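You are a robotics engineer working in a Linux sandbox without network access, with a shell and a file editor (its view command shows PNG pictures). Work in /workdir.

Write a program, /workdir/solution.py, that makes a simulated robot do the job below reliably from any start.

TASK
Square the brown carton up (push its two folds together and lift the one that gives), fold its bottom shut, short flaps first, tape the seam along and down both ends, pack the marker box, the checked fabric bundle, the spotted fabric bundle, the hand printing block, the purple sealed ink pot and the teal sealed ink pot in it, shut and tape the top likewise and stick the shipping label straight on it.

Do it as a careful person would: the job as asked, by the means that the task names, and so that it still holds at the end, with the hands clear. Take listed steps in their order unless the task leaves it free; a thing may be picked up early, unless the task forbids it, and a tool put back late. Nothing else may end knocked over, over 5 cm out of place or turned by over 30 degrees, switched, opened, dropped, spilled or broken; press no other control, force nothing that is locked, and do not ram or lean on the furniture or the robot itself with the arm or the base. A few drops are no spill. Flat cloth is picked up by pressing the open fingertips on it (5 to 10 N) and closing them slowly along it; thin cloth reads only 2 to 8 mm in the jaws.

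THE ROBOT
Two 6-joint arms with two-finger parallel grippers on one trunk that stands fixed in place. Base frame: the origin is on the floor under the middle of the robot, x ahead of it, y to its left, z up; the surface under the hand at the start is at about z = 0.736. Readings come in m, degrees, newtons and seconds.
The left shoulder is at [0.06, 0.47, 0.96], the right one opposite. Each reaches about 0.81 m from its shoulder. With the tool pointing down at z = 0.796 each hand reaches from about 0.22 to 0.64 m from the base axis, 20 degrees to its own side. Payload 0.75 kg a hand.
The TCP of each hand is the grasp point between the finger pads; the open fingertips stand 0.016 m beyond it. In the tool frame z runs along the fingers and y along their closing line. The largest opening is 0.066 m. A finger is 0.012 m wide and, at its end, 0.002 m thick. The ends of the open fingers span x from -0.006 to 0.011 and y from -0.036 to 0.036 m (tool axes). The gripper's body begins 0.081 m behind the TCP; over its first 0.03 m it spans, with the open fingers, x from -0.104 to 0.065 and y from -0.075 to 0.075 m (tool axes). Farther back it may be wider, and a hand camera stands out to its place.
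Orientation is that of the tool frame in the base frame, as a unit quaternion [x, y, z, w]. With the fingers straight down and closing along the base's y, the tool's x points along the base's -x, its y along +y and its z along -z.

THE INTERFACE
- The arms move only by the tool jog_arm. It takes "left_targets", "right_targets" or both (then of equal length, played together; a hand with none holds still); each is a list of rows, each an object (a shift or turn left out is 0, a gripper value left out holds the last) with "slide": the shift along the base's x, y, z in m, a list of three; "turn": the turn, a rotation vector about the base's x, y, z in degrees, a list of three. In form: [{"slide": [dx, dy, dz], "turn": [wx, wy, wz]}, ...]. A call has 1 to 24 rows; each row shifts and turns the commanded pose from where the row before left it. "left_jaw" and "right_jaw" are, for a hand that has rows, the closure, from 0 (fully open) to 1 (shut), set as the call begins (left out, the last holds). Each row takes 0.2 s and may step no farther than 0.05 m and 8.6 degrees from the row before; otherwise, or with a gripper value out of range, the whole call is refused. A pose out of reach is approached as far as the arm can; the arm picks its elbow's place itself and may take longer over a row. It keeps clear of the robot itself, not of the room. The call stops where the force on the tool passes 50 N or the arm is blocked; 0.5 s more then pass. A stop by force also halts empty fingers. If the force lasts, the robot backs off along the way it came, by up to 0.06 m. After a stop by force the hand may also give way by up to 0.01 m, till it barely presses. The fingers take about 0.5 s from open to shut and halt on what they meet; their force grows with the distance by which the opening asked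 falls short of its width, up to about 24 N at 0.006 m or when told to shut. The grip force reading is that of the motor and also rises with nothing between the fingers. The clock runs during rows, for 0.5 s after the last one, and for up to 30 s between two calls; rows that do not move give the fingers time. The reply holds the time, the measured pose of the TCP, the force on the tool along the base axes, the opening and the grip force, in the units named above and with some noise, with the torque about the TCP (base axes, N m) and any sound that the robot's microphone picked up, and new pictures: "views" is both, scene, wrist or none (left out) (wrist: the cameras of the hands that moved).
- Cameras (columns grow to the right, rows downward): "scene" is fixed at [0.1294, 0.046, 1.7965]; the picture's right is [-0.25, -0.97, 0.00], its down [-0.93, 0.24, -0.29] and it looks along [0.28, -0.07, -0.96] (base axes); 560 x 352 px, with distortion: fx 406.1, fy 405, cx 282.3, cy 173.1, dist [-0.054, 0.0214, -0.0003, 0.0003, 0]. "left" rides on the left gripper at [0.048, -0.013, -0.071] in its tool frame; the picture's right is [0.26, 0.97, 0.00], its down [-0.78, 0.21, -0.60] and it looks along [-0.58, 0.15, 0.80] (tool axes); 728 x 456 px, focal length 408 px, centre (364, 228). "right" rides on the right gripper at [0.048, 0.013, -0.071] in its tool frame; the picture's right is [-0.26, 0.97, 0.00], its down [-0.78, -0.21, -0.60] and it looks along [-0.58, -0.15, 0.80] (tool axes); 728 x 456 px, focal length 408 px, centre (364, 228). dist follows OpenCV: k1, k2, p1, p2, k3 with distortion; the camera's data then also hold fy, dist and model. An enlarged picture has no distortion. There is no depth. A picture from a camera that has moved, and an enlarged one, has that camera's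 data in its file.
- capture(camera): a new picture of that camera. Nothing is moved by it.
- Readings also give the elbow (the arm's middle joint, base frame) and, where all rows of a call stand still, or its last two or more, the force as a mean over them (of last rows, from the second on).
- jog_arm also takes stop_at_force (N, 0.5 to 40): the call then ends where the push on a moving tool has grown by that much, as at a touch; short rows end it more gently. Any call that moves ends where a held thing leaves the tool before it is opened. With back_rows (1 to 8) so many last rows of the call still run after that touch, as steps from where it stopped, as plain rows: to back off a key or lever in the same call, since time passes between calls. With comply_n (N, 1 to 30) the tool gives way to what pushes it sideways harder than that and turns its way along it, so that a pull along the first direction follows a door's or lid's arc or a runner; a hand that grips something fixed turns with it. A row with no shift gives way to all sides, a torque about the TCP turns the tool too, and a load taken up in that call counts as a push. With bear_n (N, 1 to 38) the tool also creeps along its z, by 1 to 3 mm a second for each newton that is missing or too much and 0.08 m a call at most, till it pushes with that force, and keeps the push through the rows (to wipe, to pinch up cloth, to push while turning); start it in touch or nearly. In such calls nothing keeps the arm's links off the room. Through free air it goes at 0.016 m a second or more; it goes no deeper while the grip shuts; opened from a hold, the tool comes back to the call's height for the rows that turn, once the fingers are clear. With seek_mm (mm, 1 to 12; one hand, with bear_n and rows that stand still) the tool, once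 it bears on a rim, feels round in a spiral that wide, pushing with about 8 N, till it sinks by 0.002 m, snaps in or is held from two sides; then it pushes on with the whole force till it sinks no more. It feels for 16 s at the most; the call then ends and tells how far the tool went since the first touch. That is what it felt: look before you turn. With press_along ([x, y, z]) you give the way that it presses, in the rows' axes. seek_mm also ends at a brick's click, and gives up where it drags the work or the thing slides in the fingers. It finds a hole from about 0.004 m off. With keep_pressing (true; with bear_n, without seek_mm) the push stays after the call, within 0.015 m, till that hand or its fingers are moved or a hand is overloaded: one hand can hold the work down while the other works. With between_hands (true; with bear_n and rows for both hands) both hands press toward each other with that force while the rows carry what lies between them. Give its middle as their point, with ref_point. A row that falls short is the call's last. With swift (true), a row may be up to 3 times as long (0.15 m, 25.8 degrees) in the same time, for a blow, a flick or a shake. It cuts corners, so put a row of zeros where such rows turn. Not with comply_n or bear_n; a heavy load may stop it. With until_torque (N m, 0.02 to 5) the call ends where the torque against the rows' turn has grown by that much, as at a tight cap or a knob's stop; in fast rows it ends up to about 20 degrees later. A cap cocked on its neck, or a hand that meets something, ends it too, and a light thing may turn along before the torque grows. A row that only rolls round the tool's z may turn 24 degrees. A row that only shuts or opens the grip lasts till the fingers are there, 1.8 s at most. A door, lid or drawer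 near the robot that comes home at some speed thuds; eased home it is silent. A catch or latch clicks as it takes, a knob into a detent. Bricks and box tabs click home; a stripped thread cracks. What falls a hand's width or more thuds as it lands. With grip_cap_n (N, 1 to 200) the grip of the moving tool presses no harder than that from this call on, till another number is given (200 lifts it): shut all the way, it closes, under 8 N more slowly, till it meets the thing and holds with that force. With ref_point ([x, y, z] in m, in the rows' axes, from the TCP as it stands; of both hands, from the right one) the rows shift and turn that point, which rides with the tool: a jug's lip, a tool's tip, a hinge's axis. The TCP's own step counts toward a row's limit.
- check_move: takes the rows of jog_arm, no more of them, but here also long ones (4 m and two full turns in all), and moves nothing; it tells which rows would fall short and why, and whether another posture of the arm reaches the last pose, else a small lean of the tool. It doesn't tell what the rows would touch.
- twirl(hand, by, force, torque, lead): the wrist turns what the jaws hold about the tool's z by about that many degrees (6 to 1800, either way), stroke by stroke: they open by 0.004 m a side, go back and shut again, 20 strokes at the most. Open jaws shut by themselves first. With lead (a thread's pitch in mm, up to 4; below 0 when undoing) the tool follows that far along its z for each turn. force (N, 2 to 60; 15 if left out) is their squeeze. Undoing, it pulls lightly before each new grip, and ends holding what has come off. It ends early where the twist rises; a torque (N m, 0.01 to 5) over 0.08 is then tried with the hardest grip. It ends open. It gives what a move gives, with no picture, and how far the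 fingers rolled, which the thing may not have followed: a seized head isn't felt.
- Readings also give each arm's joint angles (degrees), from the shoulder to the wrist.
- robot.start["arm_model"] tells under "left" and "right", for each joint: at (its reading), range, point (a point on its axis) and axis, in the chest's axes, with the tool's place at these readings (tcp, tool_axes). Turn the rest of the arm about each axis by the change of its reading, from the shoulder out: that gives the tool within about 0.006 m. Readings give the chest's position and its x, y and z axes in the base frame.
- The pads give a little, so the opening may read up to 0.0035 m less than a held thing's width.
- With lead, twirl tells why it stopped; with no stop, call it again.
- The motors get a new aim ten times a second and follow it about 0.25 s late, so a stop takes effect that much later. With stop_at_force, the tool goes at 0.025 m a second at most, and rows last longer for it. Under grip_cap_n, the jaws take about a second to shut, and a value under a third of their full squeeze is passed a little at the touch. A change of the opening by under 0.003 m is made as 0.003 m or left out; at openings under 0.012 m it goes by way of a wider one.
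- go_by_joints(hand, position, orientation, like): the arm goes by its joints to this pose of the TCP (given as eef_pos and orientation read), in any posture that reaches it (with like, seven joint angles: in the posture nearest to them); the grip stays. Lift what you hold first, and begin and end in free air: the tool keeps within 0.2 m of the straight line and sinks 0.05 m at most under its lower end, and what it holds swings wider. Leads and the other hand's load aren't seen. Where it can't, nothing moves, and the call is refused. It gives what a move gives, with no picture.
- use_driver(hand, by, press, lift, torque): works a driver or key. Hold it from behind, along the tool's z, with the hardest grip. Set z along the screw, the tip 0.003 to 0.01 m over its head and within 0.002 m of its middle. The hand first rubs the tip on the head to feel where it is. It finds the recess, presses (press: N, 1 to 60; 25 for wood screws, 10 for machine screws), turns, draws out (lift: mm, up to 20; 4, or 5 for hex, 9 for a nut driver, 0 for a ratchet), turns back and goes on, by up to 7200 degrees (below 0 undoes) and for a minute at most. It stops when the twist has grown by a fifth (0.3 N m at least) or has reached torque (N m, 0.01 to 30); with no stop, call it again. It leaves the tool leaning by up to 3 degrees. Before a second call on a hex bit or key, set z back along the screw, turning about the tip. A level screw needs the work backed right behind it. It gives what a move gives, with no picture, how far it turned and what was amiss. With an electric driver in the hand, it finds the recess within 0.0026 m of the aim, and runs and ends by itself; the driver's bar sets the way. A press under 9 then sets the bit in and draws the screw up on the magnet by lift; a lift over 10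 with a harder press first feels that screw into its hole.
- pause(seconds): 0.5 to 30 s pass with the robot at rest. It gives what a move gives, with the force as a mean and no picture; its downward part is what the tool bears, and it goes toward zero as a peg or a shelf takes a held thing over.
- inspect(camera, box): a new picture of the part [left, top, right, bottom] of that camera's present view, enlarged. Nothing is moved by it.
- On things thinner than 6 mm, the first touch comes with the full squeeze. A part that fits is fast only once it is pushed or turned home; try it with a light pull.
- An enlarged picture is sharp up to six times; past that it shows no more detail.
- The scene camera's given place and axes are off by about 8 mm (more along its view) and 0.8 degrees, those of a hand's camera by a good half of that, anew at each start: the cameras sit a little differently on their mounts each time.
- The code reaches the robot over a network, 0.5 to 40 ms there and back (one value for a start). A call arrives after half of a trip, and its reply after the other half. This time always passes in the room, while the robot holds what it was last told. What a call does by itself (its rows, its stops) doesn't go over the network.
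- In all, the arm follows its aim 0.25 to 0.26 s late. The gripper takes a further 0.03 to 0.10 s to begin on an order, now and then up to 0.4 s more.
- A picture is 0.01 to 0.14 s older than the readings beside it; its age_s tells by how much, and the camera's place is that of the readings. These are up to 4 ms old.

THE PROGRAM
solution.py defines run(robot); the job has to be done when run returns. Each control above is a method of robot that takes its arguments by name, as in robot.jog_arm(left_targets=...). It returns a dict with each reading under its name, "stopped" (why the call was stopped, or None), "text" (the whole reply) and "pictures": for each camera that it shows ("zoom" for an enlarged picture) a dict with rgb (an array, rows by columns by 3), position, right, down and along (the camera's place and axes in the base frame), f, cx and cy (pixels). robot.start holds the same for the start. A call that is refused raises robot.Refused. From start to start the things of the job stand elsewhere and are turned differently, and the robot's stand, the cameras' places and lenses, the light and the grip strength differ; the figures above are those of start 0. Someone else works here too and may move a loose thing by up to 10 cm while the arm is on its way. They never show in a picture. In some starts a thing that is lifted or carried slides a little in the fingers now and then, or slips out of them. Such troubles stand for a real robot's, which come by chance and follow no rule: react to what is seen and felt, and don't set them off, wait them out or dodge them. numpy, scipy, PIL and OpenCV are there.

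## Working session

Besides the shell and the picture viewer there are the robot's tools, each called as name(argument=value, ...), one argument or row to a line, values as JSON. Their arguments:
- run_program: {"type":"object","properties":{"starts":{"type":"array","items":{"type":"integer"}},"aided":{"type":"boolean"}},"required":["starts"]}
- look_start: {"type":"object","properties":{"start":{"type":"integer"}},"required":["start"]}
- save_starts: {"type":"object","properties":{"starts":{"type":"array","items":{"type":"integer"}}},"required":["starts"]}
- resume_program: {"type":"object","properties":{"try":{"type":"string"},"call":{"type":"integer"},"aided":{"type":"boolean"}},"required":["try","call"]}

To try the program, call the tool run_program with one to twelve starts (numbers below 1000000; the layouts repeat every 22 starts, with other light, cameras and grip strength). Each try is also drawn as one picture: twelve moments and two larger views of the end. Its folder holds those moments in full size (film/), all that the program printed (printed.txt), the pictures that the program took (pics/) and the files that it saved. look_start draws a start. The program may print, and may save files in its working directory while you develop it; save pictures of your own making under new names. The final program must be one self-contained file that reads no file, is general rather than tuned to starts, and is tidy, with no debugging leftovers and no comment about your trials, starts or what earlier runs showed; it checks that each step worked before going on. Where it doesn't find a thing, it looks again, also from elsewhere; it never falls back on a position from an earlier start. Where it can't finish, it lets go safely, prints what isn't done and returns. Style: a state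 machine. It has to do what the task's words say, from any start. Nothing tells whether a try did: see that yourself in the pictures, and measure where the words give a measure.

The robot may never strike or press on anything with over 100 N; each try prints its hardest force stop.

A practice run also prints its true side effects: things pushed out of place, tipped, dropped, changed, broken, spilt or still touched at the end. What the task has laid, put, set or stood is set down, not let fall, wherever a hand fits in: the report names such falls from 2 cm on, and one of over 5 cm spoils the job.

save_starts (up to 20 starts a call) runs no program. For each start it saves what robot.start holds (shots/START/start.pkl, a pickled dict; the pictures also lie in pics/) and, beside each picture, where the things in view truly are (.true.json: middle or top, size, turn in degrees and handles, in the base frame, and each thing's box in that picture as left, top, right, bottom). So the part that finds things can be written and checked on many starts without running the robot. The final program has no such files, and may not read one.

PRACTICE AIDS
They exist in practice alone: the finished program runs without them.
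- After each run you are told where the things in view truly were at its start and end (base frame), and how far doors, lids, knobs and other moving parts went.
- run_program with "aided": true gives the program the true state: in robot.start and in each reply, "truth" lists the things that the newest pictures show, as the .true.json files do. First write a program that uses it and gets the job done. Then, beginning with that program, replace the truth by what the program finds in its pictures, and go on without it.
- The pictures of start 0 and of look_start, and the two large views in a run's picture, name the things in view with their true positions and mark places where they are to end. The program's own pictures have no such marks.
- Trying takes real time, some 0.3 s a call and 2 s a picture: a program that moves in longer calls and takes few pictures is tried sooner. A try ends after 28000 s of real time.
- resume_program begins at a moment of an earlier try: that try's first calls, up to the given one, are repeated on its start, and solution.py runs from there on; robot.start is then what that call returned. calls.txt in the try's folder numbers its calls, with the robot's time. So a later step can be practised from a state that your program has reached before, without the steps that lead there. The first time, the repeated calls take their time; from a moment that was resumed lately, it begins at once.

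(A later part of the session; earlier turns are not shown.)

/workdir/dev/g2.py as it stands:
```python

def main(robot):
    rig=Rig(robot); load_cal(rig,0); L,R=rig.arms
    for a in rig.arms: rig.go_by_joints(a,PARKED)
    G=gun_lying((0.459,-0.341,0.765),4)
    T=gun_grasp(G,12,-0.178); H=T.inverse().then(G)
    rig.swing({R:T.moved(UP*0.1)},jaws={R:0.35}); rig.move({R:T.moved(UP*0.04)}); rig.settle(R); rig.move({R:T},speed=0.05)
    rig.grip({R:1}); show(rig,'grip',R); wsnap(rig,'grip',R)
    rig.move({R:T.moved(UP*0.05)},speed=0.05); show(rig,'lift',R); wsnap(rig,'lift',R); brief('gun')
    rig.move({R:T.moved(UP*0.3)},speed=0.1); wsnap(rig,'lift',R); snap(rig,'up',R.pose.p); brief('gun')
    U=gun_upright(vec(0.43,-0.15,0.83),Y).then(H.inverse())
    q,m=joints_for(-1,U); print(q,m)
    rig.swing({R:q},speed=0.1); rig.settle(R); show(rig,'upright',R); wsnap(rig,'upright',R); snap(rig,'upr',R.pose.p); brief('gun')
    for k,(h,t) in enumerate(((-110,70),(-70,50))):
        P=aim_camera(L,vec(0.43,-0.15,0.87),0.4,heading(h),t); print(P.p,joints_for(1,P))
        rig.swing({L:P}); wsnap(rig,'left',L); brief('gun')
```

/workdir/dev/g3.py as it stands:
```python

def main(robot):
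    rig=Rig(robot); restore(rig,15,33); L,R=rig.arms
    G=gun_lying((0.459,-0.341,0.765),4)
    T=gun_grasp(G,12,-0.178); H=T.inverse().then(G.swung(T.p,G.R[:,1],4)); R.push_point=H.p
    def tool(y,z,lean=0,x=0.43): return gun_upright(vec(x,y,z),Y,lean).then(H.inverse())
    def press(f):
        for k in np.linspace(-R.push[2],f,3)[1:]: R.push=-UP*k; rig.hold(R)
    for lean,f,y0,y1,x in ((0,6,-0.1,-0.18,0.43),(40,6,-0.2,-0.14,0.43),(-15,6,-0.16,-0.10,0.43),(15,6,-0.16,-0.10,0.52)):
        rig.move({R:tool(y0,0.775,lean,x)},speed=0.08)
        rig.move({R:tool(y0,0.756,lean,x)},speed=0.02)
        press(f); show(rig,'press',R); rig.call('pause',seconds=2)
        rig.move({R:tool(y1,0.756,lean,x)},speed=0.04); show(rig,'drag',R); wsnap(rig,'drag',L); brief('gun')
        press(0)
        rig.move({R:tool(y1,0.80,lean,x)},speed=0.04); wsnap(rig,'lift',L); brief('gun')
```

```bash
cd /workdir; sed -n 600,870p src/60_job.py
```

```text
        rig.move({right: right.goal.moved(axes @ vec(-0.03, -0.05, 0.08))})
        self.park(right)
        self.see_carton(SHUT_FLAPS)
        self.check_site(self.taping_sites[self.carton.upright])
        self.lid_held = True
        return self.take_gun

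    def review_flaps(self):
        """Begin again at the last point where the flaps could be left to themselves."""
        site = self.taping_sites[self.carton.upright]
        self.put_down_gun()
        if self.lid_held and self.mishaps < 3:
            self.withdraw(self.right)
            self.press_lid(self.left)
            self.see_carton(SHUT_FLAPS)
            if self.stands_at(site):
                return self.take_gun
        self.withdraw(*self.rig.arms)
        if self.rips.pop("far end", 0):
            return self.check_tape
        if not self.creased[BACK]:
            return self.brace
        stuck_down = self.rips["near half"] > 2
        self.slide_carton(site, SHUT_FLAPS if stuck_down else self.sprung)
        return self.steady_lid if stuck_down else self.retake_back_flap

    def retake_back_flap(self):
        rig, left, right, axes = self.rig, self.left, self.right, self.carton.pose.R
        back, upright = self.carton.flaps[BACK], self.left_stroke.pose(90)
        pinch = upright.swung(back.hinge, back.axis, self.sprung[BACK])
        before = pinch.moved(-0.07 * pinch.R[:, 2])
        rig.swing({left: posture(1, before.moved(0.05 * UP), -1)}, jaws={left: 0.03})
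        rig.move({left: before}, speed=0.08)
        rig.settle(left)
        rig.move({left: pinch}, speed=0.05)
        rig.grip({left: SHUT})
        self.check_pinch(left)
        left.push_point, left.push = left.goal.local(back.hinge), -6 * UP
        rig.move({left: upright.swung(back.hinge, back.axis, LEVERED)}, speed=0.04)
        self.levered = True
        rig.swing({right: posture(-1, self.carton.pinch(-1).moved(axes @ vec(-0.04, 0, 0.055)))})
        return self.fold_front

    @property
    def steadying(self):
        """The left hand's pose on the taped-down back flap, clear of the gun's way."""
        return self.carton.lid.then(touching(vec(0.058, 0.03, 0), UP, pitched(heading(-150), 42)))

    def steady_lid(self):
        self.rig.swing({self.left: posture(1, self.steadying.moved(0.08 * UP))}, jaws={self.left: SHUT})
        self.rig.move({self.left: self.steadying}, speed=0.04)
        self.left.push_point = TIP
        self.press_lid(self.left)
        self.lid_held = True
        return self.take_gun

    # ---- taping

    def take_gun(self):
        rig, right = self.rig, self.right
        self.find(self.gun, right, GUN_HEIGHT)
        grip = self.gun.pose.then(GUN_GRIP)

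        def merit(option):
            turn, bend = option
            hand = grip.swung(grip.p, UP, turn)
            postures = [posture(-1, hand.moved(height * UP), bend) for height in (0, 0.05)]
            room = min(clearance(hand.points([RAIL, -HAND * UP]), [np.vstack(self.carton.pieces(SHUT_FLAPS))]) - 0.075,
                       clearance(hand.points(hand_points(0.045)), map(self.label.pose.points, FEEDER)))
            return min(6, 400 * room, *(min(ease(q), 110 - abs(q[3] - 30)) for q in postures)) - 0.3 * abs(turn)

        turn, bend = max(itertools.product(range(-12, 13, 2), (1, -1)), key=merit)
        grip = grip.swung(grip.p, UP, turn)
        over = posture(-1, grip.moved(0.05 * UP), bend)
        rig.swing({right: raised(-1, over, 0.15)}, jaws={right: 0.045})
        rig.swing({right: over})
        rig.settle(right)
        self.confirm(gun_from_near(self.gun.pose), rig.look(right), 0.017)
        rig.move({right: grip.moved(0.022 * UP)}, speed=0.05)
        rig.move({right: grip}, speed=0.012)
        rig.grip({right: SHUT})
        self.check_gun()
        if self.gun_rest is None:
            self.gun_rest = over
        rig.move({right: grip.moved(0.05 * UP)}, speed=0.05)
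        if rig.look(right).painted("red").mean() < 0.15:  # Held deep enough, the handle fills much of the picture.
            rig.move({right: grip.moved(0.03 * UP)}, speed=0.015)
            raise Trouble("the tape gun slides in the fingers")
        self.gun_in_hand = gun_held()
        rig.swing({right: raised(-1, over, 0.2)}, speed=0.12)
        return self.tape_near_end

    def see_gun_in_hand(self):
        """Show the gun to the camera above, and to the left hand if that faces it."""
        rig, right = self.rig, self.right
        rig.swing({right: posture(-1, self.gun_hand(-0.17, 0.025, 0).moved(0.03 * self.carton.pose.R[:, 0]))}, speed=0.1)
        self.check_gun()
        views = [rig.overlook(right.pose.at(*self.gun_in_hand.p), 0.15)]
        if norm(self.left.goal.p - self.steadying.p) > 0.03:
            views.append(rig.look(self.left))

        def tape(*slip):
            return [right.pose.then(gun_held(*slip)).points(piece) for piece in GUN_TAPE]

        self.gun_in_hand = gun_held(*fit(views, ("tape",), tape, (1.5, 0, 0), (3, 0.004, 0.002), stiffness=30, doubt=0.25))

    def check_gun(self):
        if abs(self.right.opening - HANDLE) > 0.004:
            raise Trouble("the tape gun is not held by its handle")

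    def gun_hand(self, *station):
        return self.carton.lid.then(gun_taping(*station)).then(self.gun_in_hand.inverse())

    def move_gun(self, *stations, push=(0, 0, 0), speed=0.05):
        """While the gun presses on an end, the left hand bears against it, or the carton would slide."""
        left, right = self.left, self.right
        right.push_point, right.push = self.gun_in_hand.p, self.carton.pose.R @ vec(*push)
        left.push = -BEARING * UP - 0.6 * level(right.push) - 0.6 * abs(push[1]) * UP
        self.rig.move({right: [self.gun_hand(*station) for station in stations], left: [left.goal] * len(stations)}, speed=speed)

    def lay_tape(self, stretch, start, end, toward, force):
        """Set the roller on the carton and roll it to another station, listening for the tape to run off.
        On a wall the gun yields in the fingers; if the tape is silent there, the gun is pressed harder and harder."""
        rig, right = self.rig, self.right
        way, rips = vec(0, *np.subtract(end, start)[:2]), []
        last = round(norm(way) / 0.01)
        for index, station in enumerate(np.linspace(start, end, last + 1)):
            if index == 0 or right.lag() @ self.carton.pose.R @ unit(way) > 0.014:
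                self.move_gun(station - 0.009 * vec(*toward[1:], 0))
                rig.settle(right, within=0.002, gain=0.7)
            self.move_gun(station, push=force * (toward + 0.2 * unit(way) * (index > 0)), speed=0.03)
            due = toward[1] and index in (0, last) and not any(rips[1:])
            while due and not rig.sounds["rip"] and force < 9 and right.opening < HANDLE + 0.002:
                force += 1
                self.move_gun(station, push=force * toward)
            rips.append(rig.sounds.pop("rip", 0))
            self.rips[stretch] += rips[-1]
            self.check_gun()
        if self.rips[stretch] < norm(way) / 0.035:
            raise Trouble(f"the tape did not run onto the {stretch}")

    def tape_near_end(self):
        self.see_gun_in_hand()
        self.rig.sounds.clear()
        wall = -HALF_LONG - BOARD - ROLLER
        self.move_gun((wall - 0.016, 0, -5))
        self.lay_tape("near end", (wall, -0.042, -5), (wall, -0.009, -5), Y, 5)
        self.move_gun((wall - 0.002, 0.02, -5))
        return self.tape_seam

    def tape_seam(self):
        """Tape half of the seam, which then holds the flaps, and the rest with the left hand out of the way."""
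        rig, left, lid = self.rig, self.left, self.carton.lid
        self.lay_tape("near half", (-0.108, ROLLER, -7), (0.01, ROLLER, -7), -UP, 6)
        left.relax()
        rig.move({left: left.goal.moved(0.01 * UP)}, speed=0.03)
        rig.move({left: [left.goal.moved(lid.R @ vec(0.01, 0.05, 0.04)), self.steadying.moved(0.015 * UP)]}, jaws={left: SHUT})
        rig.move({left: self.steadying}, speed=0.04)
        self.press_lid(left)
        self.move_gun((0.01, 0.04, -7))
        self.flip_wrist(self.gun_hand(0.01, 0.04, 14))
        self.lay_tape("far half", (0.015, ROLLER, 14), (0.114, ROLLER, 14), -UP, 6)
        return self.tape_far_end

    def flip_wrist(self, goal):
        """Bend the right wrist the other way while the roller stays put; its joints cannot roll the whole seam."""
        right, roller = self.right, self.gun_in_hand.p
        start, end = right.goal_q, posture(-1, goal, -1)
        roll = (start[3] + start[5] + end[3] + end[5]) / 2
        bends = start[3:], (start[3], 8, roll - start[3]), (start[3], -8, roll - start[3]), (end[3], -8, roll - end[3]), end[3:]
        wrists = np.vstack([np.linspace(*bends[:2], 8), np.linspace(*bends[2:4], 20), np.linspace(*bends[3:], 8)])
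        track = [np.r_[optimize.least_squares(lambda q: tool_pose(-1, np.r_[q, wrist]).at(*roller) - goal.at(*roller),
                                              start[:3]).x, wrist] for wrist in wrists]
        self.rig.play({right: track[:8]})
        self.rig.go_by_joints(right, track[8])
        self.rig.play({right: track[8:]})
        self.rig.settle(right)

    def tape_far_end(self):
        wall = HALF_LONG + BOARD + ROLLER
        self.move_gun((0.11, 0.02, 14), (wall + 0.004, 0.02, 25), (wall + 0.004, 0, 52))
        self.lay_tape("far end", (wall, -0.015, 55), (wall, -0.041, 55), -Y, 5)
        self.move_gun((wall, -0.038, 38), push=-2 * Y)
        self.move_gun((wall + 0.015, -0.04, 30), (wall + 0.015, 0.03, 25))
        self.move_gun((0.08, 0.1, 14), speed=0.1)
        return self.put_gun_back

    def put_gun_back(self):
        rig, left = self.rig, self.left
        left.relax()
        self.lid_held = False
        rig.move({left: [left.goal.moved(0.01 * UP), left.goal.moved(self.carton.pose.R @ vec(0, 0.05, 0.08))]}, speed=0.08)
        self.park(left)
        self.put_down_gun()
        return self.check_tape

    def put_down_gun(self):
        """If the right hand holds the gun, lift it clear of the carton and lay it where it lay."""
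        rig, right, over = self.rig, self.right, self.gun_rest
        if self.gun_in_hand and right.holds:
            right.relax()
            x, y, z = self.carton.lid.local(right.goal.at(*self.gun_in_hand.p))
            if math.hypot(x, y) < 0.2 and z < 0.06:
                outward = self.carton.pose.R @ vec(0, math.copysign(0.015, y), 0) * (z < 0.005)
                rig.move({right: [right.goal.moved(outward), right.goal.moved(outward + (0.06 - z) * UP)]}, speed=0.05)
            rig.swing({right: raised(-1, over, 0.2)}, speed=0.12)
            rig.swing({right: over}, speed=0.12)
            rig.settle(right)
            rig.move({right: right.goal.moved(-0.026 * UP)}, speed=0.04)
            self.gun_in_hand = None
            rig.move({right: right.goal.moved(-0.019 * UP)}, speed=0.012)
            rig.grip({right: 0.045})
            rig.move({right: right.goal.moved(0.05 * UP)}, speed=0.08)
            rig.swing({right: raised(-1, over, 0.15)})
            self.park(right)
        self.gun_in_hand = None

    def check_tape(self):
        """Look at the seam from above, and at both ends with the hands."""
        rig, view = self.rig, self.see_carton(SHUT_FLAPS)
        if tape_contrast(view, self.carton.lid, SEAM).min() < 0.05:
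            raise Trouble("the tape does not cover the seam")
        rig.swing({arm: posture(arm.side, self.carton.before_end(arm.side)) for arm in rig.arms}, jaws=dict.fromkeys(rig.arms, WIDE))
        ends = [tape_contrast(rig.look(arm), self.carton.end(arm.side), (0.014, 0.03)) for arm in rig.arms]
        self.park(*rig.arms)
        if np.min(ends) < 0.03:
            raise Trouble("the tape does not go down both ends")
        self.end_stage()
        return self.take_label if self.carton.upright else self.turn_straight

    # ---- turning the carton over

    def carry_between(self, hold, way, push, bend, folds=SHUT_FLAPS):
        """Take the carton between the hands, as `hold` places them, through a list of frames and let it go."""
        rig, arms = self.rig, self.rig.arms

        def hands(pose, gap=0.0):
            return {arm: hold(arm.side, pose, gap) for arm in arms}

        rig.swing({arm: posture(arm.side, pose, bend) for arm, pose in hands(way[0].moved(0.11 * UP), 0.03).items()})
        self.confirm_carton(folds)
        rig.move(hands(way[0], 0.015), speed=0.1)
        rig.settle(*arms, within=0.002)
        rig.move(hands(way[0]), speed=0.02)
        for pose in way:
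            for arm in arms:
                arm.push_point, arm.push = TIP, arm.side * pose.R @ push
            rig.move(hands(pose), speed=0.04)
        for arm in arms:
            arm.relax()
        rig.move(hands(way[-1], 0.02), speed=0.03)
        rig.move(hands(way[-1].moved(0.1 * UP), 0.03))
        self.park(*arms)

    def slide_carton(self, site, folds=SHUT_FLAPS, slack=0.7):
        """Unless the carton stands at a site, slide it there by two opposite edges."""
        self.see_carton(folds)
        if not self.stands_at(site, slack):
            self.rig.grip(dict.fromkeys(self.rig.arms, WIDE))
            self.carry_between(self.carton.at_corners, [self.carton.pose.toward(site, done) for done in np.linspace(0, 1, 6)], -3 * heading(50), 1, folds)
            self.carton = self.carton._replace(pose=site)
            self.see_carton(folds)

    def turn_straight(self):
        """Turn the carton on the table until its front faces the robot."""
        self.slide_carton(placed(self.standing_sites[0].p[0], -0.05, self.table, 8))
        if abs(self.carton.pose.yaw) > 25:
            raise Trouble("the carton has not turned")
        return self.lay_over

    def lay_over(self):
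```

```bash
cd /workdir; cat tmp/g4.py; python3 tmp/g4.py 133 | head -60; grep -n "def gun_held" -B12 -A32 src/45_things.py
```

```text
exec(open('/workdir/dev/cv.py').read())
import glob
for d in sorted(glob.glob('/workdir/runs/%s_start*'%sys.argv[1])):
  run,st=map(int,d.split('/')[-1].split('_start')); L=getlog(run,st)
  for f in sorted(glob.glob(d+'/state_tape_far_end*.pkl'))[:2]:
    j=state(run,st,f.split('state_')[1][:-4]); lid=j.carton.lid; s=f'{run} {st:2d} '; last=None; near=''
    for e in L:
        if j.n-70<e['n']<=j.n+14 and e['name']=='jog_arm':
            T={t['name']:t for t in e['r'].get('truth') or []}; g,c=T.get('red tape gun'),T.get('brown carton')
            G=tool_pose(-1,e['q']['right']).then(j.gun_in_hand); p=e['push']['right']@lid.R; r='r' if 'rip' in (e['r'].get('heard') or '') else ''
            if not g: continue
            if p[1]>4: near+=f" {g['tilt']-90}{r}"
            if e['n']<=j.n: continue
            cy=wrap(c['yaw']-lid.yaw,90) if c else 0
            t=f"{wrap(g['yaw']-lid.yaw,90)-cy:.0f}/{g['tilt']-90}"
            if p[1]<-4:
                if last: s+=last; last=None
                s+=' '+t+r
            elif norm(p)<1 and 'air' not in s: last=f'c{cy:.0f} bel {wrap(G.yaw-lid.yaw,90):.0f} air {t} |'
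    print(s,'  near',near)
133 20 c1 bel -0 air -3/-1 | -4/-2r -4/-2 -4/-2 -4/-2r   near  -2r -2r -2 -2r
133 20 c0 bel -0 air -3/-2 | -2/-2r -2/-2 -3/-2 -3/-2r   near  -2r -2 -2 -2r
133 21 c1 bel 0 air -4/-2 | -4/-2r -4/-2 -4/-2 -4/-2r   near  -3r -3r -3 -3r
133 21 c0 bel 0 air -2/-1 | -1/0r -1/0 -1/0r -1/0   near  -2r -2 -2 -2r
133 22 c1 bel -0 air -4/-1 | -4/-1r -4/-1 -4/-1 -4/-1r   near  -4r -3 -3 -3r
133 22 c-1 bel -0 air -5/-2 | -5/-3r -5/-3 -5/-3 -5/-3r   near  -5r -4 -4 -4r
133 23 c0 bel -0 air -3/0 | -3/-1r -3/-1 -3/0 -4/0r   near  -2r -2 -2 -2r
133 23 c-1 bel -0 air -1/0 | 0/0r -1/1r -1/1 -1/1   near  -1 -1r -1r -1 -1r
133 24 c-0 bel 0 air -5/-2 | -5/-3r -5/-3 -4/-2 -4/-2r   near  -3r -3 -3 -3r
133 24 c-1 bel -0 air -4/-2 | -5/-3r -5/-3r -5/-3 -5/-3   near  -4r -4 -4 -4r
133 25 c2 bel 0 air -2/1 | -2/1r -2/1 -2/1r -2/1   near  0r 0 0 0 0r
133 25 c-1 bel 1 air 0/0 | 0/-1r -1/-1 -1/-1r -1/-1   near  -1r -1r -1 -1r
133 29 c0 bel -0 air -4/-2 | -4/-2r -4/-2 -4/-2 -4/-2r   near  -3r -3 -3 -3r
133 29 c-0 bel -0 air -4/-2 | -4/-3r -4/-3 -4/-2 -4/-2r   near  -4r -4 -4 -4r
133 32 c1 bel -0 air -10/-4 | -11/-4 -13/-4 -15/-4 -18/-4 -19/-4 -20/-5 -21/-5 -21/-5   near  -3r -2r -2 -2r
133 33 c-1 bel -0 air -6/-2 | -6/-3r -6/-3 -6/-3 -6/-3r   near  -4r -4r -4 -3r
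133 33 c-2 bel -0 air -5/-3 | -5/-4r -6/-4 -6/-4 -6/-4 -6/-3 -7/-3 -11/-3 -16/-4   near  -4r -4 -4 -4r
133 35 c-1 bel -0 air -2/1 | -1/2r -1/2 -1/2r -1/2   near  0r 0 0 0r
133 35 c-1 bel 0 air -2/-1 | -1/-1r -1/-1 -1/-1r -1/-1   near  -2r -2r -2 -2r
133 37 c1 bel 0 air -6/-2 | -5/-2r -5/-2 -5/-2 -5/-2r   near  -3r -3 -3 -3r
133 37 c-1 bel 0 air -4/-2 | -4/-3r -4/-3r -4/-3 -4/-3r   near  -3r -4 -4 -4r
133 40 c-0 bel 0 air -4/-1 | -3/-1r -4/-2 -4/-2 -4/-2r   near  -3r -3 -3 -3r
133 40 c-1 bel 0 air -2/1 | -1/1r -1/1r -1/1 -1/1   near  -1 -1r -1 -1 0 0r
63-
64-
65-# The gun's frame has its origin in the roller, x from the handle toward the roller and z along the roller's axle.
66-ROLLER, GUN_HEIGHT, HANDLE, LABEL_HEIGHT = 0.012, 0.029, 0.022, 0.075
67-FEEDER = [brick((-0.034, -0.059, -LABEL_HEIGHT), (0.086, 0.059, 0)), brick((-0.057, -0.038, -0.005), (0, 0.038, 0))]
68-GUN_GRIP = tip_at(vec(-0.169, 0.034, -0.024), pitched(X, 43))
69-GUN_RED = [np.vstack([brick((x, 0.023, -0.012), (-0.165, 0.045, 0.012)) for x in (-0.294, -0.26, -0.23)]),
70-           drum(-0.1045, 0.059, 0.036, 0.024, 0.024)]
71-GUN_TAPE = [drum(-0.1045, 0.059, 0.054, -0.024, 0.024),
72-            np.vstack([drum(0, 0, ROLLER, -0.024, 0.024), drum(-0.06, 0.07, 0.001, -0.024, 0.024)])]
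73-
74-
75:def gun_held(droop=1.5, along=0.0, across=0.0):
76-    """The gun's pose in the tool frame, once it has turned and slid between the fingers."""
77-    return GUN_GRIP.inverse().then(placed(along, 0, across, 0).swung(vec(-0.224, 0, 0.012), Y, droop))
78-
79-
80-def label_grip(slant):
81-    """The hand's pose in the label's frame; it comes from the right, at this angle to the label's length."""
82-    return tip_at(vec(-0.051, -0.02, 0), frame(heading(slant) * sin(78) - UP * cos(78), -UP))
83-
84-
85-def hanging_label():
86-    """The three thirds of the label as they hang from the fingers, in the frame that it was taken in."""
87-    edges = np.cumsum([vec(-0.057, 0, 0)] + [0.038 * vec(cos(droop), 0, -sin(droop)) for droop in (4, 18, 24)], axis=0)
88-    held = placed(0, 0, 0, 0).swung(vec(-0.051, -0.02, 0), X, -22)
89-    return [held.points([edge + y * Y for edge in pair for y in (-0.038, 0.038)]) for pair in zip(edges, edges[1:])]
90-
91-
92-def gun_taping(y, z, lean):
93-    """The gun's pose in the frame of the carton's lid, with its roller on the seam's plane."""
94-    forward, aside = -UP * cos(lean) - Y * sin(lean), -Y * cos(lean) + UP * sin(lean)
95-    return Pose(vec(0, y, z), np.column_stack([forward, aside, np.cross(forward, aside)]))
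```

```bash
cd /workdir; cat tmp/g3.py; cat tmp/g2.py; cat dev/jobhooks.py; cat dev/cv.py 2>/dev/null || cat cv.py
```

```text
exec(open('/workdir/dev/cv.py').read())
for x in sys.argv[1:]:
    run,st,k=x.split('_'); run,st=int(run),int(st); k=k.strip('0')
    j=state(run,st,'tape_far_end'+k); print(x)
    for e in getlog(run,st):
        if j.n<e['n']<=j.n+13 and e['name']=='jog_arm' and norm(e['push']['right'])>1:
            G=tool_pose(-1,e['q']['right']).then(j.gun_in_hand); T={t['name']:t for t in e['r'].get('truth') or []}; g,c=T.get('red tape gun'),T.get('brown carton'); lid=j.carton.lid
            i=lambda v:np.round(v*1000).astype(int)
            print('  ',e['n'],i(lid.local(G.p)),'N%.0f'%norm(e['push']['right']),'mid',i(lid.local(G.at(-0.1415,0.0505,-0.002))),'true',g and (i(lid.local(g['centre'])),g['tilt'],round(wrap(g['yaw']-lid.yaw,90))),'cart',c and i(lid.local(c['centre'])),'L',i(lid.local(tool_pose(1,e['q']['left']).at(*TIP))),e['r'].get('heard') or '')
exec(open('/workdir/dev/cv.py').read())
for x in sys.argv[1:]:
    run,st,k=x.split('_'); run,st=int(run),int(st); k=k.strip('0')
    j=state(run,st,'tape_far_end'+k); s=x+':'
    for e in getlog(run,st):
        if j.n-1<e['n']<=j.n+12 and e['name']=='jog_arm':
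            p=j.carton.lid.local(tool_pose(-1,e['q']['right']).at(*j.gun_in_hand.p))*1000; c=[t for t in e['r'].get('truth') or [] if t['name']=='brown carton']
            if abs(p[1])<170 and p[2]<50: s+=f" {p[0]:.0f},{p[1]:.0f},{p[2]:.0f}/{norm(e['push']['right']):.0f}N/{e['r']['right_opening']*1e4-218:.0f}"+(f"/c{j.carton.lid.local(c[0]['centre'])[1]*1000:.0f}" if c else '')+(e['r'].get('heard') or '').upper()[:9]
    print(s)


import pickle, glob, traceback
np.set_printoptions(precision=4,suppress=True,linewidth=200)
LOG=[]; RESUME=None; STOP=None; SNAPS=(); BASE=[0]
import builtins
def print(*a,**k):
    with open('dev.txt','a') as f: builtins.print(*a,file=f,**k)
def N(): return BASE[0]+len(LOG)
_call=Rig.call
def _logged(self,control,**kw):
    try: r=_call(self,control,**kw)
    except Trouble:
        LOG.append(dict(n=N()+1,name=control,kw=kw,r={},pics={})); raise
    LOG.append(dict(n=N()+1,name=control,kw=kw,goal={a.name:a.goal_q for a in self.arms},q={a.name:a.q for a in self.arms},push={a.name:a.push for a in self.arms},
        r={k:v for k,v in r.items() if k!='pictures'},pics={k:{a:b for a,b in v.items() if a!='rgb'} for k,v in (r.get('pictures') or {}).items()}))
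    if r.get('stopped'): print(N(),'STOPPED',r['stopped'][:100])
    for line in r.get('text','').split('\n'):
        if ('heard' in line and 'rip' not in line and 'snap' not in line) or 'short' in line: print(N(),'NOTE',line[:170])
    return r
Rig.call=_logged
VIEWS={}
_view=Rig.view_of
def _viewed(self,picture,arm=None):
    v=_view(self,picture,arm)
    if picture is not self.scene_picture and v.tint is not None:
        VIEWS[N()]=dict(pic={k:x for k,x in picture.items() if k!='rgb'},png=cv2.imencode('.png',v.rgb)[1],pose=tuple(v.pose),tint=v.tint,cam=arm.name if arm else 'zoom')
    return v
Rig.view_of=_viewed
LASTFIT=[None]; _fit=fit
def fit(*a,**k): LASTFIT[0]=_fit(*a,**k); return LASTFIT[0]
_sc=tape_contrast
def tape_contrast(*a):
    c=_sc(*a); print(f'      contrast {c.min():.2f} {np.median(c):.2f}'); return c
def truths():
    for e in LOG[::-1]:
        if e['r'].get('truth'): return e['r']['truth']
    return []
def truth(name):
    for e in LOG[::-1]:
        for t in e['r'].get('truth') or []:
            if t['name']==name: return t
def wall():
    w=[x['now'] if 'back' not in x['name'] else 180-x['now'] for x in truths() if x['name'].endswith('wall')]; return w[0] if w else None
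def flapstate(): return ' '.join(f"{x['name'].split()[2][0]}{x['name'].split()[3][0]}{x['now']:.0f}" for x in truths() if 'flap' in x['name'] and abs(x['now'])>2.5 and abs(x['now']-90)>0.7)
def cstat(job,tag=''):
    t=truth('brown carton'); c=job.carton
    if not t: return
    mine=min((c.pose.at(*(s*(HALF_WIDE*heading(c.corner-90)+X*BOARD/2)+UP*(c.rim-WALL/2))) for s in (1,-1)),key=lambda p:norm(p-t['centre']))
    print(f"   {N()} {tag} seen {c.pose.p[:2].round(3)} {bearing(c.pose.R[:,1])-90:.0f} th {c.corner:.0f}/{wall() and round(wall())} err {np.round((mine-t['centre'])*1000)} {wrap(bearing(c.pose.R[:,1])-t['yaw'],180):.1f} t{t['tilt']} {flapstate()}")
def show(job,tag,*arms):
    for a in arms or job.rig.arms:
        print(f'   {N()} {tag} {a.name[0]}',a.q.round(),'e',np.round((a.pose.p-a.goal.p)*1000,1),'F',np.round(job.rig.reply[a.name+'_ft_force']),'op',round(a.opening*1000,1))
def snap(job,name,centre=None,radius=0.24):
    v=job.rig.overlook(np.asarray(job.carton.middle if centre is None else centre,float),radius); cv2.imwrite(f's{N():03d}_{name}.png',v.rgb[:,:,::-1]); return v
def wsnap(job,name,arm):
    v=job.rig.look(arm); cv2.imwrite(f's{N():03d}_{name}.png',v.rgb[:,:,::-1]); return v
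def lab(job,tag,arm=None):
    if arm: wsnap(job,'lw_'+tag,arm)
    B=job.label_place if job.right.goal.p[1]>-0.25 or tag=='done' else job.label.pose
    snap(job,'l_'+tag,B.p,0.12); t=truth('shipping label')
    if t: print('  ',N(),tag,np.round(B.local(t['centre'])*1000),round(wrap(t['yaw']+90-B.yaw,180)),t['tilt'],np.round((np.array(t['foot_top_z'])-B.p[2])*1000),'op',job.right.opening,'e',np.round((job.right.pose.p-job.right.goal.p)@B.R*1000))
def drawn(v,pieces,col=(0,255,255)):
    im=v.rgb.copy(); cv2.drawContours(im,cv2.findContours(outline(v,pieces),1,2)[0],-1,col,1); return im
class _P(pickle.Pickler):
    def persistent_id(s,o):
        if o is ROBOT: return 'ROBOT'
        if isinstance(o,type) and globals().get(o.__name__) is o and o is not Counter: return o.__name__
class _U(pickle.Unpickler):
    def persistent_load(s,n): return globals()[n]
class DevJob(Job):
    def step(self,state):
        name=state.__name__; self.count=getattr(self,'count',Counter()); key=f'{name}{self.count[name] or ""}'
        with open(f'state_{key}.pkl','wb') as f: _P(f).dump((N(),name,self.__dict__))
        self.count[name]+=1
        print(f'== {N()} {key} t={self.rig.reply["clock"]:.0f} k={self.crease_strength:.2f}')
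        if STOP and (key in STOP.split() or 'review' in key and 'REVIEW' in STOP): return None
        after=super().step(state)
        if SNAPS=='all' or name in SNAPS or after is None:
            if self.carton: snap(self,key); print('      ',flapstate())
        return after
    def see_carton(self,*a,**k):
        try: return super().see_carton(*a,**k)
        finally: cstat(self)
    def see_lying_carton(self,*a,**k):
        try: return super().see_lying_carton(*a,**k)
        finally: cstat(self)
    def see_flat_carton(self,*a,**k):
        try: return super().see_flat_carton(*a,**k)
        finally: cstat(self)
    def check_carton(self,view,pieces):
        region=outline(view,pieces); print(f'      card {share(view,CARD,region):.2f} table {share(view,("table",),region):.3f}',end=''); super().check_carton(view,pieces)
    def take_gun(self):
        try: return super().take_gun()
        finally:
            d=VIEWS[max(VIEWS)]
            if d['cam']=='right': print('   red',round(View(dict(d['pic'],rgb=cv2.imdecode(d['png'],1)),None,d['tint']).painted('red').mean(),2))
    def see_gun_in_hand(self):
        super().see_gun_in_hand(); t=truth('red tape gun')
        if t: print('   gun err',np.round((self.right.pose.then(self.gun_in_hand).local(t['centre'])-(-0.1415,0.0505,-0.002))*1000),t['tilt'])
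    def confirm(self,thing,v,*a):
        p=thing.refine([v],thing.pose)
        ts=[t for t in truths() if t['name'][-7:]==thing.name[-7:]]; t=min(ts,key=lambda t:norm(t['centre']-p.p),default=None); off=vec(-0.1415,0.0505,0)*(thing.name=='tape gun')
        if t: print('   ',thing.name[:6],'scene',((thing.pose.local(t['centre'])-off)*1000).round()[:2],round(wrap(thing.pose.yaw-t['yaw'],90)),'hand',((p.local(t['centre'])-off)*1000).round()[:2],round(wrap(p.yaw-t['yaw'],90)),f'sh {share(v,thing.colours,outline(v,thing.at(p))):.2f}')
        super().confirm(thing,v,*a)
    def confirm_carton(self,*a):
        try: super().confirm_carton(*a)
        finally: print('    cc',(LASTFIT[0]*(1000,1000,1)).round(1))
    def see_label_in_hand(self):
        try: return super().see_label_in_hand()
        finally: print('    lh',(LASTFIT[0]*(1000,1000,1)).round(1))
    def check_label(self):
        try: return super().check_label()
        finally: lab(self,'done')
    def stow_good(self):
        after=super().stow_good(); self.rig.overlook(self.carton.middle,0.2)
        print('    in:',*[f"{t['name'][:4]} {(self.carton.pose.local(t['centre'])*1000).round()} {t.get('tilt')}" for t in truths() if 'carton' not in t['name'] and np.abs(self.carton.pose.local(t['centre'])).max()<0.12],flapstate())
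        return after
    def lay_tape(self,*a):
        n=N(); s=self.rig.sounds['snap']
        try: super().lay_tape(*a)
        finally: print(f'   {a[0]} rips {self.rips[a[0]]} snaps {self.rig.sounds["snap"]-s} calls {N()-n}',(self.carton.lid.local(self.right.pose.at(*self.gun_in_hand.p))*1000).round())
    def stands_at(self,site,*a):
        print(f'      site off {norm(level(self.carton.pose.p-site.p))*1000:.0f} {self.carton.pose.yaw-site.yaw:.0f}'); return super().stands_at(site,*a)
    def press_lid(self,arm):
        try: super().press_lid(arm)
        finally: print(f'      lid {arm.name[0]} lag',(arm.lag()*1000).round())
    def feel_table(self,poses):
        t=self.table; super().feel_table(poses); print(f"   table seen {t:.4f} felt {self.left.table:.4f} {self.right.table:.4f} edge {self.edge.p[0]:.3f} {self.edge.yaw:.0f}")
def run(robot):
    global ROBOT,RESUME
    ROBOT=robot
    try:
        if RESUME:
            if isinstance(RESUME,list):
                def off(r):
                    d=_U(open(f'/workdir/runs/{r[0]}/state_{r[1]}.pkl','rb')).load()[2]['rig'].reply
                    return sum(norm(np.subtract(d[k],robot.start[k])) for k in ('left_eef_pos','right_eef_pos'))+0.0005*abs(d['clock']-robot.start['clock'])
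                RESUME=min(RESUME,key=off); print(RESUME)
            job=DevJob.__new__(DevJob)
            BASE[0],name,d=_U(open(f'/workdir/runs/{RESUME[0]}/state_{RESUME[1]}.pkl','rb')).load(); d.setdefault('levered',name in ('carry_over','fold_front','fold_back')); d['gun'].pieces=tape_gun().pieces; job.__dict__.update(d)
            if 'patch' in globals(): patch(job)
            state=getattr(job,RESUME[2] if len(RESUME)>2 else name)
            while state: state=job.step(state)
        else: job=DevJob(robot); job.run()
        with open('state_end.pkl','wb') as f: _P(f).dump((N(),'end',job.__dict__))
        print('end',N())
    except Exception: print(traceback.format_exc()[-900:])
    finally: pickle.dump(LOG,open('log.pkl','wb')); pickle.dump(VIEWS,open('views.pkl','wb'))
exec(open('/workdir/dev/tr.py').read().replace("__name__=='__main__'","False"))
def hand_parts(op,skip=0.0):
    P={}
    for s in (1,-1):
        pts=[]
        for d in (skip,0.06,0.065,0.09):
            w,t=np.interp(d,[0,0.065],[0.006,0.027]),np.interp(d,[0,0.06],[0.002,0.027])
            pts+=[(0.0025*(1-d/0.09)+x,s*(op/2+y),d) for x in (-w,w) for y in (0,t)]
        P['f+' if s>0 else 'f-']=pts
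    P['rail']=brick((-0.018,-0.075,0.09),(0.018,0.075,0.114)); P['cam']=brick((0.03,-0.026,0.086),(0.064,0.026,0.108))
    P['block']=[(x,y,d) for x,d in ((-0.106,0.112),(-0.115,0.133),(-0.075,0.152),(-0.03,0.125),(-0.03,0.15)) for y in (-0.024,0.024)]
    P['wrist']=brick((-0.038,-0.032,0.114),(0.03,0.032,0.24))
    return {k:np.array(v,float)*vec(1,1,-1)+TIP*UP for k,v in P.items()}
_c=np.array([heading(a) for a in range(0,360,3)]); _r=np.random.default_rng(0).normal(size=(500,3))
DIRS=np.vstack([_c,_c[:,[2,0,1]],_c[:,[1,2,0]],_r/np.linalg.norm(_r,axis=1)[:,None]])
def cgap(A,B,R=np.eye(3)):
    U=DIRS@R.T; return ((A@U.T).min(0)-(B@U.T).max(0)).max()
def carton_parts(c,folds):
    P={}
    for n,f,a in zip('LRBF',c.flaps,folds):
        ax=lambda a:np.column_stack([f.axis,f.outward(a),np.cross(f.axis,f.outward(a))])
        if a is not None: P[n]=(f.sheet(a,FLAP),ax(a))
        P[n+'w']=(f.sheet(0,-c.pose.local(f.hinge)[2]),ax(0))
    return P
def worst(pose,op,parts,skip=0.02,ignore=()):
    H={k:pose.points(v) for k,v in hand_parts(op,skip).items()}; best=(9,'')
    for n,(B,R) in parts.items():
        U=DIRS@R.T; m=(B@U.T).max(0)
        for k,A in H.items():
            if k+n in ignore or k[0]+n in ignore: continue
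            g=((A@U.T).min(0)-m).max()
            if g<best[0]: best=(g,k+n)
    return best
def w(*a,**k): g,n=worst(*a,**k); return f'{g*1000:.0f}{n}'
```

```bash
cd /workdir; python3 tmp/g2.py 133_32_0 133_33_0 133_33_1 133_29_0 133_24_1 133_37_1; python3 tmp/g3.py 133_32_0 133_33_1 133_33_0 133_37_1; ls runs/133_start33 | grep -v state | head -30; grep -n "tape_far_end" -B6 -A22 runs/133_start33/dev.txt | tail -60
```

```text
133_32_0: 1,116,18/6N/0/c0 -1,144,1/0N/0/c0 -0,148,-13/0N/0/c0 0,146,-16/0N/0/c0 0,131,-15/5N/5/c0 1,127,-13/6N/11/c0 2,123,-13/7N/13/c0 2,118,-13/8N/19/c0 3,115,-12/9N/21/c0SNAP 1,113,-17/9N/23/c0 0,113,-26/9N/23/c0 -0,114,-35/9N/23/c0
133_33_0: -3,125,9/6N/0/c2 -3,143,-1/0N/0/c2 -3,148,-17/0N/0/c2 -0,146,-15/0N/0/c2 -1,136,-17/5N/0/c1RIP -1,135,-26/5N/0/c1 -1,135,-32/5N/0/c1 -2,135,-40/5N/0/c1RIP -2,137,-40/2N/0/c1SNAP -1,149,26/0N/0/c1
133_33_1: 0,119,9/6N/0/c-2 2,144,-1/0N/0/c-2 2,148,-16/0N/0/c-2 2,146,-14/0N/0/c-2 1,145,-14/0N/0/c-2 -1,143,-16/0N/0/c-2 -2,136,-16/5N/0/c-2RIP -3,135,-24/5N/0/c-2 -3,135,-33/5N/3/c-2 -3,135,-41/5N/3/c-2 -2,133,-42/6N/3/c-2 -1,131,-41/7N/5/c-2 0,124,-41/8N/15/c-2
133_29_0: -0,120,13/6N/0/c2 1,142,-1/0N/0/c2 0,147,-14/0N/0/c2 0,144,-15/0N/0/c2 -0,136,-18/5N/0/c2RIP -1,136,-25/5N/0/c2 -1,136,-33/5N/0/c2 -1,136,-41/5N/0/c2RIP -1,138,-43/2N/0/c2SNAP -1,147,26/0N/0/c2
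133_24_1: 1,116,11/6N/1/c2 -1,143,-2/0N/1/c2 1,147,-17/0N/1/c2 0,146,-14/0N/1/c2 -0,136,-18/5N/1/c2RIP -0,136,-24/5N/1/c2RIP -0,135,-33/5N/1/c2 -0,135,-41/5N/1/c2 -1,137,-41/2N/1/c2RIP, SNAP -1,150,26/0N/1/c2
133_37_1: 2,113,14/6N/-1/c-0 -1,145,-4/0N/-1/c-0 0,148,-18/0N/-1/c-0 0,146,-15/0N/-1/c-0 -1,137,-18/5N/2/c-0RIP -1,137,-24/5N/-1/c-0RIP -2,137,-32/5N/-1/c-0 -1,137,-41/5N/-1/c-0RIP -2,139,-42/2N/-1/c-0SNAP -2,149,27/0N/-1/c-0
133_32_0
   270 [  0 131 -15] N5 mid [  3 220 106] true (array([  2, 220, 101]), 86, -10) cart [-87   0 -51] L [60 30  5] 
   271 [  1 127 -13] N6 mid [  4 216 108] true (array([  2, 216, 101]), 86, -12) cart [-85   0 -51] L [60 30  5] 
   272 [  2 123 -13] N7 mid [  5 212 108] true (array([  2, 213, 100]), 86, -14) cart [-85   0 -51] L [60 30  5] 
   273 [  2 118 -13] N8 mid [  7 208 107] true (array([  2, 210,  98]), 86, -17) cart [-85   0 -51] L [60 30  5] 
   274 [  3 115 -12] N9 mid [  7 206 108] true (array([  2, 208,  99]), 86, -18) cart [-85   0 -51] L [60 30  5] snap
   275 [  1 113 -17] N9 mid [  7 205 102] true (array([  2, 208,  92]), 85, -19) cart [-85   0 -51] L [60 30  5] 
   276 [  0 113 -26] N9 mid [  7 205  92] true (array([  1, 209,  83]), 85, -20) cart [-85   0 -51] L [60 30  5] 
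   277 [  0 114 -35] N9 mid [  6 206  83] true (array([  1, 209,  74]), 85, -20) cart [-85   0 -51] L [60 30  5] 
133_33_1
   728 [ -2 136 -16] N5 mid [  0 225 105] true (array([  0, 219, 106]), 86, -7) cart [ 82  -2 -55] L [60 31  3] rip
   729 [ -3 135 -24] N5 mid [ -1 223  98] true (array([  0, 217,  98]), 86, -8) cart [ 82  -2 -55] L [60 31  3] 
   730 [ -3 135 -33] N5 mid [  0 223  89] true (array([  0, 217,  89]), 86, -8) cart [ 82  -2 -55] L [60 31  3] 
   731 [ -3 135 -41] N5 mid [  0 223  80] true (array([  0, 217,  80]), 86, -8) cart [ 82  -2 -55] L [60 31  3] 
   732 [ -2 133 -42] N6 mid [  1 221  79] true (array([  0, 216,  79]), 87, -8) cart [ 82  -2 -55] L [60 31  3] 
   733 [ -1 131 -41] N7 mid [  2 220  80] true (array([  1, 214,  79]), 87, -9) cart [ 82  -2 -55] L [60 31  3] 
   734 [  0 124 -41] N8 mid [  4 214  79] true (array([  0, 210,  77]), 87, -13) cart [ 82  -2 -55] L [60 31  3] 
   735 [  1 119 -41] N9 mid [  5 209  79] true (array([  0, 206,  76]), 86, -17) cart [ 82  -2 -55] L [60 31  3] 
133_33_0
   275 [ -1 136 -17] N5 mid [  2 224 105] true (array([  2, 217, 107]), 87, -7) cart [-92   1 -53] L [60 29  6] rip
   276 [ -1 135 -26] N5 mid [  2 224  96] true (array([  1, 217,  97]), 87, -7) cart [-92   1 -53] L [60 29  5] 
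   277 [ -1 135 -32] N5 mid [  2 223  90] true (array([  1, 217,  92]), 87, -7) cart [-92   1 -53] L [60 29  5] 
   278 [ -2 135 -40] N5 mid [  1 223  82] true (array([  1, 217,  83]), 87, -7) cart [-92   1 -53] L [60 29  5] rip
   279 [ -2 137 -40] N2 mid [  1 186 102] true (array([  1, 180, 103]), 86, -8) cart [-92   1 -53] L [60 30  6] snap
133_37_1
   782 [ -1 137 -18] N5 mid [  0 225 104] true (array([  6, 224, 101]), 87, -5) cart [ 86   0 -55] L [60 31  2] rip
   783 [ -1 137 -24] N5 mid [  1 224  98] true (array([  6, 224,  95]), 87, -5) cart [ 86   0 -55] L [60 31  2] rip
   784 [ -2 137 -32] N5 mid [  1 225  90] true (array([  6, 224,  87]), 87, -5) cart [ 86   0 -55] L [60 31  2] 
   785 [ -1 137 -41] N5 mid [  1 224  81] true (array([  6, 224,  77]), 87, -5) cart [ 86   0 -55] L [60 31  2] rip
   786 [ -2 139 -42] N2 mid [  1 187 100] true (array([  6, 187,  97]), 86, -7) cart [ 86   0 -55] L [60 31  2] snap
calls.txt
dev.txt
film
film.png
log.pkl
pics
printed.txt
s1082_tape_far_end4.png
s1105_give_up.png
s203_fold_back.png
s282_tape_far_end.png
s363_let_go.png
s649_fold_back1.png
s739_tape_far_end1.png
s870_tape_far_end2.png
s977_tape_far_end3.png
solution.py
views.pkl
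163-check_tape: the tape does not go down both ends
164-== 766 review_flaps1 t=1110 k=0.67
165-      card 0.98 table 0.005   769  seen [ 0.401 -0.03 ] 53 th 90/None err [1. 6. 3.] 1.4 t90 
166-      site off 13 3
167-    cc [-0.6 -0.2  0.1]
168-      card 0.98 table 0.005   786  seen [ 0.409 -0.04 ] 52 th 90/None err [-1.  6.  3.] 2.1 t90 
169-== 786 steady_lid t=1135 k=0.67
--
175-   gun err [0. 5. 9.] 83
176-   near end rips 4 snaps 0 calls 8 [   1. -132.  -10.]
177-== 818 tape_seam2 t=1181 k=0.67
178-   near half rips 8 snaps 1 calls 14 [-1. 15.  9.]
179-      lid l lag [-0. -0.  1.]
180-   far half rips 5 snaps 0 calls 12 [ -5. 128.   2.]
181:== 856 tape_far_end2 t=1223 k=0.67
182-   far end rips 0 snaps 0 calls 12 [ -1. 121. -42.]
183:tape_far_end: the tape did not run onto the far end
184-       
185-== 870 review_flaps2 t=1238 k=0.67
186-      card 0.98 table 0.006   893  seen [ 0.409 -0.038] 53 th 90/None err [0. 6. 3.] 1.8 t90 
187-      site off 2 2
188-== 893 steady_lid1 t=1279 k=0.67
189-      lid l lag [ 1. -0.  0.]
190-== 896 take_gun3 t=1286 k=0.67
191-    tape g scene [-10.  -9.] 2 hand [-13.  -7.] 1 sh 0.85
192-   red 0.33
193-== 912 tape_near_end3 t=1307 k=0.67
194-   gun err [2. 5. 7.] 82
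195-   near end rips 6 snaps 0 calls 8 [   1. -133.   -9.]
196-== 926 tape_seam3 t=1326 k=0.67
197-   near half rips 10 snaps 0 calls 14 [-2. 14. 10.]
198-      lid l lag [ 0. -0.  1.]
199-   far half rips 10 snaps 1 calls 14 [  0. 121.   8.]
200:== 964 tape_far_end3 t=1369 k=0.67
201-   far end rips 0 snaps 0 calls 11 [  0. 118. -39.]
202:tape_far_end: the tape did not run onto the far end
203-       
204-== 977 review_flaps3 t=1383 k=0.67
205-      card 0.98 table 0.005   1000  seen [ 0.408 -0.036] 53 th 90/None err [0. 6. 3.] 1.8 t90 
206-      site off 4 2
207-== 1000 steady_lid2 t=1425 k=0.67
208-      lid l lag [2. 1. 0.]
209-== 1003 take_gun4 t=1432 k=0.67
210-    tape g scene [-9. -8.] 2 hand [-13.  -7.] 0 sh 0.86
211-   red 0.33
212-== 1018 tape_near_end4 t=1452 k=0.67
213-   gun err [1. 6. 8.] 82
214-   near end rips 8 snaps 0 calls 8 [  -0. -132.  -10.]
215-== 1032 tape_seam4 t=1471 k=0.67
216-   near half rips 10 snaps 1 calls 16 [-2. 15. 10.]
217-      lid l lag [1. 0. 0.]
218-   far half rips 10 snaps 0 calls 12 [ -4. 127.   3.]
219:== 1070 tape_far_end4 t=1514 k=0.67
220-   far end rips 0 snaps 0 calls 10 [ -0. 117. -42.]
221:tape_far_end: the tape did not run onto the far end
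222-       
223-== 1082 give_up t=1528 k=0.67
224-       
225-Not done: fold and tape its top; stick the label on
226-end 1105
```

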